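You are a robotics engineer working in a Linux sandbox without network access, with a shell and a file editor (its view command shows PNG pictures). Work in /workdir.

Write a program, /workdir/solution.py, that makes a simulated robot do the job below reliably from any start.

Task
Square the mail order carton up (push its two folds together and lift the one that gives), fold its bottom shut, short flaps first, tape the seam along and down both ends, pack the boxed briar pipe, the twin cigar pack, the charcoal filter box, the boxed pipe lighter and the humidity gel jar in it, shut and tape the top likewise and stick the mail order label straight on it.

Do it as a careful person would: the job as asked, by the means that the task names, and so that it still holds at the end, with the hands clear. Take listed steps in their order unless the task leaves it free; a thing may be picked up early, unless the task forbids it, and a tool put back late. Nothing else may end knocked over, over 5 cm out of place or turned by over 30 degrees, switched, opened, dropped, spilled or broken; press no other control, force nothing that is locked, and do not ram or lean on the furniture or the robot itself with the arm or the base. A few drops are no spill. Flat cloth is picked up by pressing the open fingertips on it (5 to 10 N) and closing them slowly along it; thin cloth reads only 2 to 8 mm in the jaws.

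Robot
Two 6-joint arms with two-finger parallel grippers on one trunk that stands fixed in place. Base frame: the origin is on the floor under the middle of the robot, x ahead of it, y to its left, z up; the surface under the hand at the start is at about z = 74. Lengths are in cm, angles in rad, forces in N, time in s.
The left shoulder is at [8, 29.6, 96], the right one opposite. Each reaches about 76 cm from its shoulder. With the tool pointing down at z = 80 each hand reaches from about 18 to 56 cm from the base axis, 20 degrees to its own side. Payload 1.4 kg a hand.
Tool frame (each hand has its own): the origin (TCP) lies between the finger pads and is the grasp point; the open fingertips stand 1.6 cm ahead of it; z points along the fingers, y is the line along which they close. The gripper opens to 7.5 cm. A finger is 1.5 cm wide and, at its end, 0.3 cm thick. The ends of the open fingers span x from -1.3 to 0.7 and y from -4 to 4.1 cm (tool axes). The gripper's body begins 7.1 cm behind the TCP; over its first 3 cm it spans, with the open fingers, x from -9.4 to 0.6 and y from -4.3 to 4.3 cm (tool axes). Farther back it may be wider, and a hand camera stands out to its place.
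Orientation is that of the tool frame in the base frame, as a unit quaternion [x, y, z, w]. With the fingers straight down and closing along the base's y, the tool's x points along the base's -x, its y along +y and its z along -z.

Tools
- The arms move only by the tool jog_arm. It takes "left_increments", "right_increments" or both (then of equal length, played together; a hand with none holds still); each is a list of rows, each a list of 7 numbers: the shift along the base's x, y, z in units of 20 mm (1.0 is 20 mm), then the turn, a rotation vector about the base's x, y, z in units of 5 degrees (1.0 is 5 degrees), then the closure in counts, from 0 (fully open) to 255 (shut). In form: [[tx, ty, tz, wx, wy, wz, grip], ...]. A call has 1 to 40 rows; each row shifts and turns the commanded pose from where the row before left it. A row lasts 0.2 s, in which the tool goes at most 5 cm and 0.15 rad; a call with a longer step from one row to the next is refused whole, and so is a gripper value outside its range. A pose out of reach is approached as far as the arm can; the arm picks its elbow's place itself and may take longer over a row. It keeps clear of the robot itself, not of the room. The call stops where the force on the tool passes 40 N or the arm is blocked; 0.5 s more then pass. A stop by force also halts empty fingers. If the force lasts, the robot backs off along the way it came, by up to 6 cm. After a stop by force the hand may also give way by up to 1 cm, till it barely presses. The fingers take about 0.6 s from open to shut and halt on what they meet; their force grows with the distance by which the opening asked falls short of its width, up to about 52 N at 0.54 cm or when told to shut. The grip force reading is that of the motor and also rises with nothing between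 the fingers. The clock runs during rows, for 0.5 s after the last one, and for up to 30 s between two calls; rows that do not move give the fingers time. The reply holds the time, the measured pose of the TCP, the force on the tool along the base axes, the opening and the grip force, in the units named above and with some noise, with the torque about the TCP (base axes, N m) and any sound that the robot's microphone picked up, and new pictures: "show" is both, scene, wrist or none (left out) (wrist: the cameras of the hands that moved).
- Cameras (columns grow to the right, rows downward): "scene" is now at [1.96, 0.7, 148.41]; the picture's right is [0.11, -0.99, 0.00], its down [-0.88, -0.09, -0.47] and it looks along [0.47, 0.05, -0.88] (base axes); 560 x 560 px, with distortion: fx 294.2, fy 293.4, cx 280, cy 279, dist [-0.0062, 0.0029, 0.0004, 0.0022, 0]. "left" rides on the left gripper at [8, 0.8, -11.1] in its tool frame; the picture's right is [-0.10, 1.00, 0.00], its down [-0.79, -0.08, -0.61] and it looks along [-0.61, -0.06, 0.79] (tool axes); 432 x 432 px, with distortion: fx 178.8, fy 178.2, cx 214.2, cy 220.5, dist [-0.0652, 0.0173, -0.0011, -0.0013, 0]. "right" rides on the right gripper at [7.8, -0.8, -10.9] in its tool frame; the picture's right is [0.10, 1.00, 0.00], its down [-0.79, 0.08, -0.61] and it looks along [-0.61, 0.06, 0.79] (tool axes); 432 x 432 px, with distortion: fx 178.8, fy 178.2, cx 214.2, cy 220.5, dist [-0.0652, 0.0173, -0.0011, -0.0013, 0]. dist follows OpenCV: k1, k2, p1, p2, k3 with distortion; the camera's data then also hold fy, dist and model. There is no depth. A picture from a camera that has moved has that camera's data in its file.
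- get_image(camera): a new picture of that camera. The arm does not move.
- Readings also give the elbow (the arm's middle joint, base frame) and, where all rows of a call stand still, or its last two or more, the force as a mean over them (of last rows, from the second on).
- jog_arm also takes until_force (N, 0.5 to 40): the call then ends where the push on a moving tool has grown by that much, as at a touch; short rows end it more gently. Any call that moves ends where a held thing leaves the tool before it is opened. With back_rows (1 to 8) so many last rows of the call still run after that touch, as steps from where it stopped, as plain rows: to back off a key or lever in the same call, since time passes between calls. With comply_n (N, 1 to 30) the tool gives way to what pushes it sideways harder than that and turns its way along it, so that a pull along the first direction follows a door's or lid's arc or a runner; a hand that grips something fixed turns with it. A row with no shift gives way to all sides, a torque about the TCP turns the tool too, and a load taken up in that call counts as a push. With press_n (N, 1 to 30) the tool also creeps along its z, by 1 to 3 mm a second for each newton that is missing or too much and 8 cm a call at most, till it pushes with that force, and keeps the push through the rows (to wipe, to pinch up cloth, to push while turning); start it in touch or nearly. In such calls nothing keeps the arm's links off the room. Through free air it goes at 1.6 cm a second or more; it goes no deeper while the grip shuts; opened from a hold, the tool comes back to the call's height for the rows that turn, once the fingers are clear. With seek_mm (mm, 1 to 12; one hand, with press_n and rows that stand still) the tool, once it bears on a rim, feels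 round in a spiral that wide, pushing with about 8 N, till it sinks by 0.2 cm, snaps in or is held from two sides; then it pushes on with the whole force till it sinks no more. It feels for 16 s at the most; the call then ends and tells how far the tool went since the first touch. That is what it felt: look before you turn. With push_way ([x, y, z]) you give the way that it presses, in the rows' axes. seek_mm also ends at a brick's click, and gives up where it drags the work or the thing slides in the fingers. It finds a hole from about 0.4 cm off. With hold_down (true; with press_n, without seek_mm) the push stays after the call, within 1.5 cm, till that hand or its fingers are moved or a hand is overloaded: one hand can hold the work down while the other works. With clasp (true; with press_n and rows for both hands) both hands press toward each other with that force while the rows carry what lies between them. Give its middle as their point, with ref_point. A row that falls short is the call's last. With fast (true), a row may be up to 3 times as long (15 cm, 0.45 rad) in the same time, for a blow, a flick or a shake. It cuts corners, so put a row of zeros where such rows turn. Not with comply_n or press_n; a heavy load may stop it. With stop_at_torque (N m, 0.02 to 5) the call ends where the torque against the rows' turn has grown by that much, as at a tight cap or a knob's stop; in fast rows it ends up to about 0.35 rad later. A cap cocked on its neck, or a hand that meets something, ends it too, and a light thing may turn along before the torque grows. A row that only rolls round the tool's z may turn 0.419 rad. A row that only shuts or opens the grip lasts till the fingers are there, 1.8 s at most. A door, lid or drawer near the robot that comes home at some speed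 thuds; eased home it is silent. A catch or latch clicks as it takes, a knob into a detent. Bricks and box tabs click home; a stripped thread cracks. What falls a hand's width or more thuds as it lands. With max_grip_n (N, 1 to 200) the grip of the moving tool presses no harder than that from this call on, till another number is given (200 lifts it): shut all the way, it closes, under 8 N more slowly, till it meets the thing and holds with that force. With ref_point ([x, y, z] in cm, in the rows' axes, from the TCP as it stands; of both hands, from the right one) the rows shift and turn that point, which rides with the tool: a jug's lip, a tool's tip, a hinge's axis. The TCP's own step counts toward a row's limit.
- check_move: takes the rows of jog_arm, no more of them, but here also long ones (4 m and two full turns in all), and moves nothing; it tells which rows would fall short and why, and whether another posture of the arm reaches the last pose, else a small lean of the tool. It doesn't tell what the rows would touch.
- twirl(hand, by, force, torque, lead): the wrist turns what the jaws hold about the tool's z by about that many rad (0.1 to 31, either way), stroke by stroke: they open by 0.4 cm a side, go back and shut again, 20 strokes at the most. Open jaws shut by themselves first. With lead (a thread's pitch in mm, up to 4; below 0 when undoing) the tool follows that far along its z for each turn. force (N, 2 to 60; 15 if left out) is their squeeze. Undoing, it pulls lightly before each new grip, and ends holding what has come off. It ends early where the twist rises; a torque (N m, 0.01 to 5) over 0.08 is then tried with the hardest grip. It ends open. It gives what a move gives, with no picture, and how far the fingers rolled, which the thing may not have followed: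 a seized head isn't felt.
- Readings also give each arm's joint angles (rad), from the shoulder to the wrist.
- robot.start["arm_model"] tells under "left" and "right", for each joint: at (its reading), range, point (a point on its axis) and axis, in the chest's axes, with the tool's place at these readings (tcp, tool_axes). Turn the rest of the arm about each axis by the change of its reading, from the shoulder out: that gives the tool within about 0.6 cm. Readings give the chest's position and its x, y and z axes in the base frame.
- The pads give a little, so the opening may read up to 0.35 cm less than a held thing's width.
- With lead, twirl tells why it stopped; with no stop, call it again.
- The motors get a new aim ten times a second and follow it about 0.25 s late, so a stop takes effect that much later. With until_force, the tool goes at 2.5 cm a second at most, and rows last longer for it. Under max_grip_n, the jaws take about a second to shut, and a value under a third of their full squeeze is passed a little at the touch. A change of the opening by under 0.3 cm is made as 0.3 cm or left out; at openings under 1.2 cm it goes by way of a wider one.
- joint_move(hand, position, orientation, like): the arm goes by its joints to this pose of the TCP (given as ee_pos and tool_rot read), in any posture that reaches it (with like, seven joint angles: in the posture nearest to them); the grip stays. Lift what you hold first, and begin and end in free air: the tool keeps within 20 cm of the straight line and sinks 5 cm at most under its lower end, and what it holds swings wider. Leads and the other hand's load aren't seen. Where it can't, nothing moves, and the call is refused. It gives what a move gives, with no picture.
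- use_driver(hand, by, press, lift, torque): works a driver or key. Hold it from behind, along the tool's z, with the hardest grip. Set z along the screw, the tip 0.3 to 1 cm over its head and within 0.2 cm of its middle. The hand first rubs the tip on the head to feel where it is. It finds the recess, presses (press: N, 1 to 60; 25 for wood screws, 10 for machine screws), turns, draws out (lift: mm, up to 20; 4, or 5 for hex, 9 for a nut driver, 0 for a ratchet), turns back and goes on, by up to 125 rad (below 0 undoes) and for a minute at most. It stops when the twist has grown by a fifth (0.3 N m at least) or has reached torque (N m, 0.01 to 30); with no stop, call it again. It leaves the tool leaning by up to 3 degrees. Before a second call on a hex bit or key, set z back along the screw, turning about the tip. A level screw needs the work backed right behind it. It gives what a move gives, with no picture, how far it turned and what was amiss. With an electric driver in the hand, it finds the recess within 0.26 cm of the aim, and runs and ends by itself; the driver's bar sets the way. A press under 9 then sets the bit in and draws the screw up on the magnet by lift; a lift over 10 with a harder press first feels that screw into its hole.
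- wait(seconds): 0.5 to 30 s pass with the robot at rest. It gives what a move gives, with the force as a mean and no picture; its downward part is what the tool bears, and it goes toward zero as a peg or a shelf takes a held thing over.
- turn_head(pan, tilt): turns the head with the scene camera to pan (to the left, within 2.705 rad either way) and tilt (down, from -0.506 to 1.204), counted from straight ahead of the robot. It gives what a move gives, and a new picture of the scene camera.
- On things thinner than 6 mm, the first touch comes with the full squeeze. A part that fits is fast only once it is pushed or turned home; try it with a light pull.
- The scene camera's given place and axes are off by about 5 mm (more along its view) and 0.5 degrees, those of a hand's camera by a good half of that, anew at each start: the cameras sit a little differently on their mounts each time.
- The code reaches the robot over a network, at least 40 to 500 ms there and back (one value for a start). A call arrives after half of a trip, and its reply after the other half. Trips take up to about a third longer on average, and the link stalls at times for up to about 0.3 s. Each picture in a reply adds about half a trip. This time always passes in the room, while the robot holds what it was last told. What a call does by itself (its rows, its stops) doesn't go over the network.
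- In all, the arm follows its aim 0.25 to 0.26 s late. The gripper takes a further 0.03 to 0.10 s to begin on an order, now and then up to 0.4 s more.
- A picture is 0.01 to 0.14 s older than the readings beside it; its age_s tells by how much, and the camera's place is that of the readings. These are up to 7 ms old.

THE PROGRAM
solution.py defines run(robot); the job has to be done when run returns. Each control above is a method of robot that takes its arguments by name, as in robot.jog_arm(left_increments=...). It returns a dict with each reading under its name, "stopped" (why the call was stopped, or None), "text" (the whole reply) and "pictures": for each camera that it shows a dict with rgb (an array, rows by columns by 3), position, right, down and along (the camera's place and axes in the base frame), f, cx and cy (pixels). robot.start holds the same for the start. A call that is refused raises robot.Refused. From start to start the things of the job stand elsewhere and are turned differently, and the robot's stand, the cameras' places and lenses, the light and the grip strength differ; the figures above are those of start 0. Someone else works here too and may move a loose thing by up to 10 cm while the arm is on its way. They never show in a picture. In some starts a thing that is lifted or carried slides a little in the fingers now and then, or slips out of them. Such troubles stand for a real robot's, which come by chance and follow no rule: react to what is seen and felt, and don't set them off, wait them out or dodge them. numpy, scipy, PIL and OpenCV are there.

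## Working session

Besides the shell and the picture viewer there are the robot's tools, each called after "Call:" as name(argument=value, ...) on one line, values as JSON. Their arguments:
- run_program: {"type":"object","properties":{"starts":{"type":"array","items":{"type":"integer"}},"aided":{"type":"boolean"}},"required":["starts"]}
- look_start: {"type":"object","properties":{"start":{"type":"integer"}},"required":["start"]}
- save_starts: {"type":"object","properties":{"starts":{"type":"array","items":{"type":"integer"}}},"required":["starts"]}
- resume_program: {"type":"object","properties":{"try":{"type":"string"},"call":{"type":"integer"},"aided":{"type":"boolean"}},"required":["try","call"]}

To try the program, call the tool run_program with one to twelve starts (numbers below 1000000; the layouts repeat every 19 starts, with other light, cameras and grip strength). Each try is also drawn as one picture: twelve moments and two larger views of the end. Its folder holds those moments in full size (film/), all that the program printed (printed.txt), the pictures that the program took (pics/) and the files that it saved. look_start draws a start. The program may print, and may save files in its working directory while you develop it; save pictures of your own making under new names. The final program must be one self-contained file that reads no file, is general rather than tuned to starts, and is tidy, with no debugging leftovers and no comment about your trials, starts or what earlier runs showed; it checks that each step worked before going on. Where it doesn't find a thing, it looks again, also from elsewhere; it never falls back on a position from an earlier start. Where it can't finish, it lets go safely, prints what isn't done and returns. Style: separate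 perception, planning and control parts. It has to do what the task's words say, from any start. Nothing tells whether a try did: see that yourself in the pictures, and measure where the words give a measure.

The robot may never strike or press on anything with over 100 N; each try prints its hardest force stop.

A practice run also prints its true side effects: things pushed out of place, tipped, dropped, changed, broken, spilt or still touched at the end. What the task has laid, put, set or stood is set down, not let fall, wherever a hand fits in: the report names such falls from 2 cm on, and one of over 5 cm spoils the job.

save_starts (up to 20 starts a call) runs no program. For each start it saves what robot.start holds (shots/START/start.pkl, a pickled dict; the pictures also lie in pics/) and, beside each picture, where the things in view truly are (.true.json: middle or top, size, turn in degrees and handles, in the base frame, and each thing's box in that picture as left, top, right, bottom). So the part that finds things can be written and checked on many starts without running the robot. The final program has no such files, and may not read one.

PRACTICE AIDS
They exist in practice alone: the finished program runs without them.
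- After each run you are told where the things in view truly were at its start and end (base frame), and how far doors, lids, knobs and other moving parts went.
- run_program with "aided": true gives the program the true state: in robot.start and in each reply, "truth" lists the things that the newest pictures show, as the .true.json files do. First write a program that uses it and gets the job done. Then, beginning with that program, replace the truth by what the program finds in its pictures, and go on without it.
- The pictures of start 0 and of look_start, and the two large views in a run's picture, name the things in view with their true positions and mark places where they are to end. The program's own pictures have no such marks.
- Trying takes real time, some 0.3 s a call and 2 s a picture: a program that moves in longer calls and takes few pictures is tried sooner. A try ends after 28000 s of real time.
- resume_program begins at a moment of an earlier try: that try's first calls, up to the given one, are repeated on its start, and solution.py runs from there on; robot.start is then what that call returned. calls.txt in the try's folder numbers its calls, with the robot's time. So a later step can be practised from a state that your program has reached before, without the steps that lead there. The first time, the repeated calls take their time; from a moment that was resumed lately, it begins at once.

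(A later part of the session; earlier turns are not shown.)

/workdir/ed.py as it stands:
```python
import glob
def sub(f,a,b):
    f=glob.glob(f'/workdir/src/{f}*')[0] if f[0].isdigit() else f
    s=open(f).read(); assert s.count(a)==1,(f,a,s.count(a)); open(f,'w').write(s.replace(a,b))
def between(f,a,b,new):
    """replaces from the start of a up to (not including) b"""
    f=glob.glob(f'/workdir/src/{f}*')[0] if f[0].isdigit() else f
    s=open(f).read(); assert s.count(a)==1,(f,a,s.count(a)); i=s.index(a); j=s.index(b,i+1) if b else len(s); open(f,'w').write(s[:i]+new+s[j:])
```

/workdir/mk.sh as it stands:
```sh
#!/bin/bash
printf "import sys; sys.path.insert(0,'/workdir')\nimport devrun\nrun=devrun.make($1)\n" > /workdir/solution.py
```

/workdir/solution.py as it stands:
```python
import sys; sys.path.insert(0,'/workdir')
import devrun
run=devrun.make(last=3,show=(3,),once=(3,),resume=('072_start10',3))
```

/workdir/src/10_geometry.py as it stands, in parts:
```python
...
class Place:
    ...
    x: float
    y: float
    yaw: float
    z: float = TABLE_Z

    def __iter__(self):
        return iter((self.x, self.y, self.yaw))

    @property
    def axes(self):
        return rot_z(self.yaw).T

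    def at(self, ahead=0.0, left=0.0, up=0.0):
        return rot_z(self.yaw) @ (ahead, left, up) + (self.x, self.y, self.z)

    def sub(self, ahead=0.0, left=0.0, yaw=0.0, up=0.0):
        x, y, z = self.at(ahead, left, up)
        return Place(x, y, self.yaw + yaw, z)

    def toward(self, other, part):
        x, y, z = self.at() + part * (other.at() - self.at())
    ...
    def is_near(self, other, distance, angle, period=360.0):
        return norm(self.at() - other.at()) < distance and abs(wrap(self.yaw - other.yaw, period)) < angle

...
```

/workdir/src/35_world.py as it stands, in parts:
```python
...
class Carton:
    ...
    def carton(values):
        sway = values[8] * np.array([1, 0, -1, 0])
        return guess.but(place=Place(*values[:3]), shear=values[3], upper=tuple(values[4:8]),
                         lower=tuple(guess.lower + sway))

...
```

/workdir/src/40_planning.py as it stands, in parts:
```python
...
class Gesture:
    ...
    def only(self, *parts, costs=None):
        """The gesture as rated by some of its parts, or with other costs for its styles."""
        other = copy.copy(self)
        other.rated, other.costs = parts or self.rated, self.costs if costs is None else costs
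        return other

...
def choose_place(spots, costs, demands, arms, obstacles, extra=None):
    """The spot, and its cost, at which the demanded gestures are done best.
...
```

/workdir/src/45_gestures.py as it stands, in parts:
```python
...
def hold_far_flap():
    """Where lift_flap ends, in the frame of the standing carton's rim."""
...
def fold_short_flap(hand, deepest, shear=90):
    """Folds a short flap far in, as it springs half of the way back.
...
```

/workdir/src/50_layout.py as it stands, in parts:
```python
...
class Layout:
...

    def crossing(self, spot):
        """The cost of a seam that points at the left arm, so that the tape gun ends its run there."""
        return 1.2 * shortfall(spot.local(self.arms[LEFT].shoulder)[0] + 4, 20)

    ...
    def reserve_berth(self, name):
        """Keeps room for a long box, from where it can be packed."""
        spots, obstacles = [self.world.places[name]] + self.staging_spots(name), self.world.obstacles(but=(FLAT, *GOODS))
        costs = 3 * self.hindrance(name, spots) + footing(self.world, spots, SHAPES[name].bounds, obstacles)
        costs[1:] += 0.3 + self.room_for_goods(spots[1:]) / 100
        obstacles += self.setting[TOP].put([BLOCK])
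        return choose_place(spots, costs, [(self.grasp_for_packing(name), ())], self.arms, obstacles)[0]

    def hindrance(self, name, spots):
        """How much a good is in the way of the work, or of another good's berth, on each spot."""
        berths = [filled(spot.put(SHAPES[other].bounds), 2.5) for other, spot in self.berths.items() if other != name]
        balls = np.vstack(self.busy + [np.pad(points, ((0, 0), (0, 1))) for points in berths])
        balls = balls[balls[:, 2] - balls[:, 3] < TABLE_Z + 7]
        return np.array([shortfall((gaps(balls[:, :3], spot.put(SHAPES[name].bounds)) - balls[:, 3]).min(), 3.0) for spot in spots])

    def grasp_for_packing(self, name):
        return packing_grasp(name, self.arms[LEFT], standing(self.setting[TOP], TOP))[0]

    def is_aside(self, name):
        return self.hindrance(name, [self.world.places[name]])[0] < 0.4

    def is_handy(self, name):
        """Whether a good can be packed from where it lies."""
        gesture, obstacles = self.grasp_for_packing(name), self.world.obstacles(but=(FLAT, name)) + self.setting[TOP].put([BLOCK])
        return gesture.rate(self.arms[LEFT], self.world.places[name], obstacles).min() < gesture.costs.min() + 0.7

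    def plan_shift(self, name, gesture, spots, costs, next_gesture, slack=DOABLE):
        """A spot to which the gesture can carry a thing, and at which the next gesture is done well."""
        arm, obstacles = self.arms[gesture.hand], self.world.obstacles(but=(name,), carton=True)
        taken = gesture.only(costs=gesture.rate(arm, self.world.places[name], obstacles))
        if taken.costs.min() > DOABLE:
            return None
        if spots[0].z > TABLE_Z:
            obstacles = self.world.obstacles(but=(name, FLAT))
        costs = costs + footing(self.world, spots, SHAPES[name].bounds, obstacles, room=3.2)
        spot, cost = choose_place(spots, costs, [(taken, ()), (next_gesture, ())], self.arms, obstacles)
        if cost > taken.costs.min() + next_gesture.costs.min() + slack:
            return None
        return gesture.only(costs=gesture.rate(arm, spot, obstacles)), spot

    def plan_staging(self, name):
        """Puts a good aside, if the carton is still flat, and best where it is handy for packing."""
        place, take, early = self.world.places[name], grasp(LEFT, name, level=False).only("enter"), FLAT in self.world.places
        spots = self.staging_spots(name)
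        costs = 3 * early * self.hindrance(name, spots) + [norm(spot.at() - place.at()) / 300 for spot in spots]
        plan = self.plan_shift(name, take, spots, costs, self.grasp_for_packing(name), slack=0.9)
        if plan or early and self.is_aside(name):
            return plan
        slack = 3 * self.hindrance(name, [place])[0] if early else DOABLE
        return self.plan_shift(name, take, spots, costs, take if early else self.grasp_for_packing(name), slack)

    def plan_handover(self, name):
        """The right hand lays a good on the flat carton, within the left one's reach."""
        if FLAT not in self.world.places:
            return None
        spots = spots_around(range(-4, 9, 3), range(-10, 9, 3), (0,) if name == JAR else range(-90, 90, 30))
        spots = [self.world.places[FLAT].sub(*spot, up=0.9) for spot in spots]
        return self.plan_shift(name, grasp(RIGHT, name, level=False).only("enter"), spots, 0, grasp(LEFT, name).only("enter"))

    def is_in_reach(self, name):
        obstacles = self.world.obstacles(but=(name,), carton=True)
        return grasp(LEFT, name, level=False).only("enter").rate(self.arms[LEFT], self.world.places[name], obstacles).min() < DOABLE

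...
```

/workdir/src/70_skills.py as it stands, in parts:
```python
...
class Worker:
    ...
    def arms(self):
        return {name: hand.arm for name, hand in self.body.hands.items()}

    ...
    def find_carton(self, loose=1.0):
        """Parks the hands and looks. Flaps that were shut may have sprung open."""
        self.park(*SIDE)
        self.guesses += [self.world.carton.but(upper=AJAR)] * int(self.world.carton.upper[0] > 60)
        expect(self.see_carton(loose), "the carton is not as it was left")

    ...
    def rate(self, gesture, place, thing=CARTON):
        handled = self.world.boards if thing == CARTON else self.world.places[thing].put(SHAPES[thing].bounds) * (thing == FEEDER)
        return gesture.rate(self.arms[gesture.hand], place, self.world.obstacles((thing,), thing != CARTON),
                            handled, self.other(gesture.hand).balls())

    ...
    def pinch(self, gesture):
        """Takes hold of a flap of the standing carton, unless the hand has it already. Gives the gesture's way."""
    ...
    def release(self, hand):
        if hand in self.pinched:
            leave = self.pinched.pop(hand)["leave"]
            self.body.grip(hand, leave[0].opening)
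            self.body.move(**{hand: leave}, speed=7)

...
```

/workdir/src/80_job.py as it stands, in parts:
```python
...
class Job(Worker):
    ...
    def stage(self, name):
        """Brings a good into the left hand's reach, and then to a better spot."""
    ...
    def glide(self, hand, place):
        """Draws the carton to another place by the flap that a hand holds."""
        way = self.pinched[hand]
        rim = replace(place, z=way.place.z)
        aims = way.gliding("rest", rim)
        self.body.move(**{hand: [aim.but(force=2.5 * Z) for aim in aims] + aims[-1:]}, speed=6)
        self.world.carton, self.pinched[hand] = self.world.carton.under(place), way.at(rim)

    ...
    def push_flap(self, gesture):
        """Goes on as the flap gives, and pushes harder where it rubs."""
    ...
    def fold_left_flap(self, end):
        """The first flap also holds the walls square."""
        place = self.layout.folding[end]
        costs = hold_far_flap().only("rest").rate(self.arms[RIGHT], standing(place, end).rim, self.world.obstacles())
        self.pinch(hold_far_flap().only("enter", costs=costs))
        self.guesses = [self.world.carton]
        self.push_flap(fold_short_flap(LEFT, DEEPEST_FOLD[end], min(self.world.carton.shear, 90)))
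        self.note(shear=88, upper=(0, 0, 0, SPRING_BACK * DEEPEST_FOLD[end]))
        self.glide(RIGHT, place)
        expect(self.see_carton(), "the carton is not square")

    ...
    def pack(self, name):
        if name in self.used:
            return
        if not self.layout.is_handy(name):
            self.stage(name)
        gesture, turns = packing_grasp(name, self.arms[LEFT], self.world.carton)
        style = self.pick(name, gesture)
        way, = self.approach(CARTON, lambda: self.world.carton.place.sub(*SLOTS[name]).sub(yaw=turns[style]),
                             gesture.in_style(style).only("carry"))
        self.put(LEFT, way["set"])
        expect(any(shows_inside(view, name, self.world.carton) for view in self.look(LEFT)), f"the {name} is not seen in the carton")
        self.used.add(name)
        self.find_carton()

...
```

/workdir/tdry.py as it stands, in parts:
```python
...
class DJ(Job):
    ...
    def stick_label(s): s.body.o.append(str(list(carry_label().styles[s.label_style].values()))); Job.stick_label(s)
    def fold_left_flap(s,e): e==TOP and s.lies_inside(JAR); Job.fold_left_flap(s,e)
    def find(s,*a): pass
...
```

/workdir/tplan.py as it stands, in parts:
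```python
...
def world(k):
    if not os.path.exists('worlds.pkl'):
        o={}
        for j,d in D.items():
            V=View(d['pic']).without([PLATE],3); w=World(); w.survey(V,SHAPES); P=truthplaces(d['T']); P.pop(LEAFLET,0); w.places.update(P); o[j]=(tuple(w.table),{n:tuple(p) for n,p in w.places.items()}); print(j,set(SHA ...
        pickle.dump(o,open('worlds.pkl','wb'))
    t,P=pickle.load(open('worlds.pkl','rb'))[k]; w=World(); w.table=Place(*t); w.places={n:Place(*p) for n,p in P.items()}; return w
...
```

```bash
cd /workdir && export OMP_NUM_THREADS=1; cat > e.py <<'EOF'
from ed import *
sub('50','''    def plan_shift(self, name, gesture, spots, costs, next_gesture, slack=DOABLE):''','''    def plan_shift(self, name, gesture, spots, costs, next_gesture, slack=DOABLE, reserved=()):''')
sub('50','''        if spots[0].z > TABLE_Z:
            obstacles = self.world.obstacles(but=(name, FLAT))
''','''        obstacles = self.world.obstacles(but=(name, FLAT)) if spots[0].z > TABLE_Z else [*obstacles, *reserved]
''')
between('50','''        plan = self.plan_shift(name, take, spots, costs, self.grasp_for_packing(name), slack=0.9)''','''    def plan_handover''','''        plan = self.plan_shift(name, take, spots, costs, self.grasp_for_packing(name), 0.9 if early else DOABLE, self.packing_block)
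        if plan or not early or self.is_aside(name):
            return plan
        return self.plan_shift(name, take, spots, costs, take, 3 * self.hindrance(name, [place])[0])

''')
sub('50','''        obstacles += self.setting[TOP].put([BLOCK])
        return choose_place(spots, costs, [(self.grasp_for_packing(name), ())], self.arms, obstacles)[0]''','''        return choose_place(spots, costs, [(self.grasp_for_packing(name), ())], self.arms, obstacles + self.packing_block)[0]''')
sub('50','''self.world.obstacles(but=(FLAT, name)) + self.setting[TOP].put([BLOCK])''','''self.world.obstacles(but=(FLAT, name)) + self.packing_block''')
sub('50','''    def crossing(self''','''    @property
    def packing_block(self):
        return self.setting[TOP].put([BLOCK])

    def crossing(self''')
between('80','''    def fold_left_flap''','''        self.guesses = [self.world.carton]
        self.push_flap(fold_short_flap(LEFT''','''    def pinch_far_flap(self, place):
        """Takes such a hold that the carton can be drawn to a place."""
        costs = hold_far_flap().only("rest").rate(self.arms[RIGHT], replace(place, z=self.rim().z), self.world.obstacles())
        self.pinch(hold_far_flap().only("enter", costs=costs))

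    def move_open_carton(self, place):
        if not self.world.carton.place.is_near(place, 5, 20):
            self.pinch_far_flap(place)
            self.guesses = [self.world.carton]
            self.glide(RIGHT, place)
            self.release(RIGHT)
            self.find_carton()

    def fold_left_flap(self, end):
        """The first flap also holds the walls square."""
        place = self.layout.folding[end]
        self.pinch_far_flap(place)
''')
sub('80','''        if not self.layout.is_handy(name):
            self.stage(name)
        gesture, turns''','''        if not self.layout.is_in_reach(name):
            self.move_open_carton(self.layout.folding[TOP])
        if not self.layout.is_handy(name):
            self.stage(name)
        self.move_open_carton(self.layout.setting[TOP])
        gesture, turns''')
EOF
python3 e.py; python3 tdry.py 'list(range(19))' 1.2 | cut -d' ' -f1,2,11- > dry.txt; sort -n dry.txt
```

```text
0 51s fL lL pL tR peel_labe386r=1.2 [25, 30, 0]
1 46s gL fL cL pL peel_labe386r=1.2 [0, 30, 0]
2 48s gL cL fL pL pinch_far203r=2.6 tR hold_shut278l=1.6 pack364l=1.2 [38, 30, 0] tR
3 46s fL cL pL tR slide(42,-12,55) [0, 30, 0] tR
4 56s gL lL cL pL fL roll_tape292:obs0.2 peel_labe386r=1.4 [12, 38, 0]
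5 40s gL fL cL pL tR peel_labe386r=1.3 [25, 30, 0] tR
6 43s lL fL rake rake pL draw_near82r=4.4 rake cR stage70r=1.5 cL fL tR pack364l=1.4 [38, 30, 0] tR
7 44s gL fL cL pL lL tR [38, 30, 0] tR
8 37s gL rake pL fR fL tR pack364l=1.3 [38, 30, 0] tR
9 51s cL fL tR peel_labe386r=1.4 [38, 38, 0]
10 36s cL lR lL pR pL cL pinch_far203r=5.2 tR pack364l=2.1 pack364l=2.5 lL pinch_far203r=1.4 peel_labe386r=1.2 [25, 30, 0] tR
11 48s pL fL tR [38, 30, 0] tR
12 43s fL cL pL lL roll_tape292:obs-0.0 peel_labe386r=1.3 [12, 38, 0]
13 37s pL peel_labe386r=1.4 [38, 38, 0]
14 34s lL fL tR pack364l=1.3 [38, 30, 0] tR
15 35s fL cL lL pL pinch_far203r=2.9 tR pack364l=1.5 pack364l=2.4 lL pinch_far203r=2.2 [38, 30, 0]
16 46s gL cL pL stage76l=4.8 fL fL pack364l=1.4 [12, 30, 0]
17 60s lL gL fL cL pR pL roll_tape292:obs0.3 slide(42,-8,100) peel_labe386r=1.7 [12, 38, 180]
18 39s lL gL pL fL tR [38, 30, 0] tR
```

```bash
cd /workdir && export OMP_NUM_THREADS=1; sed -i 's/,1),4)$/,1),2)/' tstage.py; S=4.5 python3 tstage.py '[15,16,6,2]'; grep -h "plan stage\|plan pack\|plan draw" runs/067_start15/out.txt runs/072_start16/out.txt
```

```text
15 14 21s fL cL lL pL | p:0.0 c:0.0 f:0.0 l:0.0U g:0.0
16 28 35s gL cL pL stage76l=4.8 fL fL | p:0.0 c:0.0 f:0.1 l:0.0 g:0.0
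6 16 25s lL fL rake rake pL draw_near82r=4.4 rake cR stage70r=1.5 cL fL | p:0.0 c:0.0 f:0.0 l:0.0 g:0.0
2 21 27s gL cL fL pL | p:0.0 c:0.0 f:0.0 l:0.0 g:0.0
(764, 1440, 3)
19   plan stage63 l 0.0 0 0 0 0
35   plan stage63 l 0.0 0 0 0 0
51   plan stage63 l 0.5 -42 -4 0 0
241   plan pack295 l 2.0 -30 -2 0 0
248   plan pack296 l 0.3 -30 -2 0 0
259   plan pack295 l 0.3 -20 -2 0 0
266   plan pack296 l 0.0 -20 -2 0 0
277   plan pack295 l 0.4 -42 0 0 330
284   plan pack296 l 0.0 -42 0 0 330
295   plan pack295 l 1.5 10 0 0 180
302   plan pack296 l 0.4 10 0 0 180
313   plan pack295 l 0.6 20 0 0 0
320   plan pack296 l 0.3 20 0 0 0
19   plan stage79 l 0.0 0 0 0 0
35   plan stage79 l 0.1 -10 0 0 0
51   plan stage79 l 0.1 -20 0 0 0
67   plan stage79 l 0.5 -42 -2 10 0
83   plan stage79 l 0.7 -42 0 18 0
99   plan stage79 l 0.1 -10 0 0 0
277   plan pack351 l 1.0 -30 2 0 0
284   plan pack352 l 0.0 -30 2 0 0
296   plan pack351 l 0.1 -20 0 0 0
303   plan pack352 l 0.0 -20 0 0 0
315   plan pack351 l 0.4 -42 0 0 300
322   plan pack352 l 0.0 -42 0 0 300
334   plan stage79 l 0.2 -42 0 0 0
361   plan pack351 l 0.1 -10 0 0 180
368   plan pack352 l 0.0 -10 0 0 180
381   plan stage79 l 0.1 20 0 0 0
397   plan pack351 l 0.1 -10 0 0 0
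404   plan pack352 l 0.0 -10 0 0 0
```

View /workdir/v/a.png

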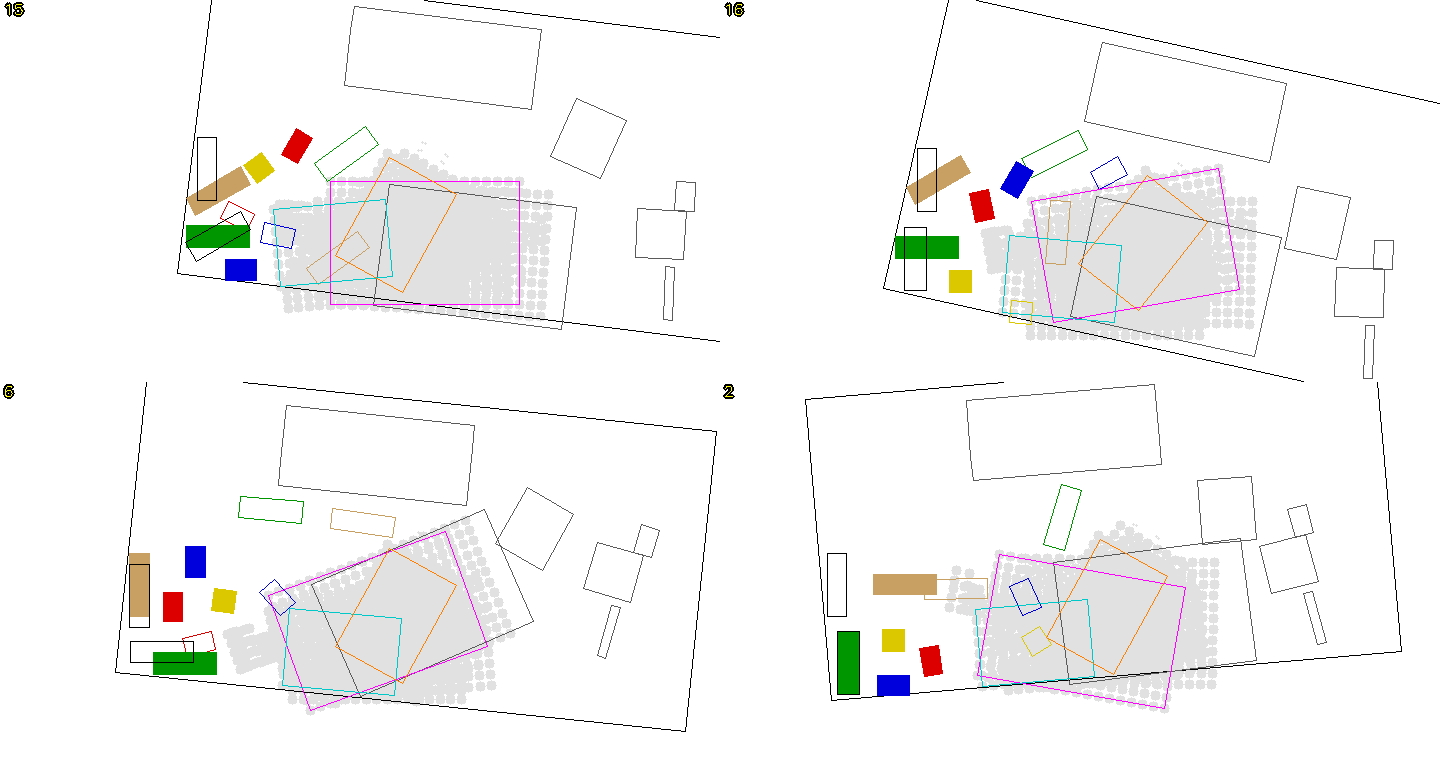

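```bash
cd /workdir && export OMP_NUM_THREADS=1; cat > e.py <<'EOF'
from ed import *
between('50','''        plan = self.plan_shift(name, take, spots, costs, self.grasp_for_packing(name), 0.9''','''    def plan_handover''','''        wishes = [(self.grasp_for_packing(name), 0.9 if early else DOABLE, self.packing_block)]
        if early and not self.is_aside(name):
            slack = 3 * self.hindrance(name, [place])[0]
            wishes += [(take, min(slack, 1.5), self.packing_block), (take, slack)]
        return next(filter(None, (self.plan_shift(name, take, spots, costs, *wish) for wish in wishes)), None)

''')
EOF
python3 e.py; python3 tdry.py '[10,15,16,6]' 1.2 | cut -d' ' -f1,2,11- ; ./mk.sh "last=14,show=()"; rm -rf src_077; cp -r src src_077
```

```text
15 37s fL cL lL pL pinch_far203r=2.9 tR pack364l=1.5 pack364l=2.4 lL pinch_far203r=2.2 [38, 30, 0]
10 37s cL lR lL stage76l=1.3 pR pL cL pinch_far203r=5.2 tR pack364l=2.1 pack364l=2.5 lL peel_labe386r=1.2 [25, 30, 0] tR
6 40s lL fL rake rake pL draw_near82r=4.4 rake cR stage70r=1.5 cL fL tR pack364l=1.4 [38, 30, 0] tR
16 47s gL cL pL stage76l=4.8 fL pack364l=1.4 fL [12, 30, 0]
```

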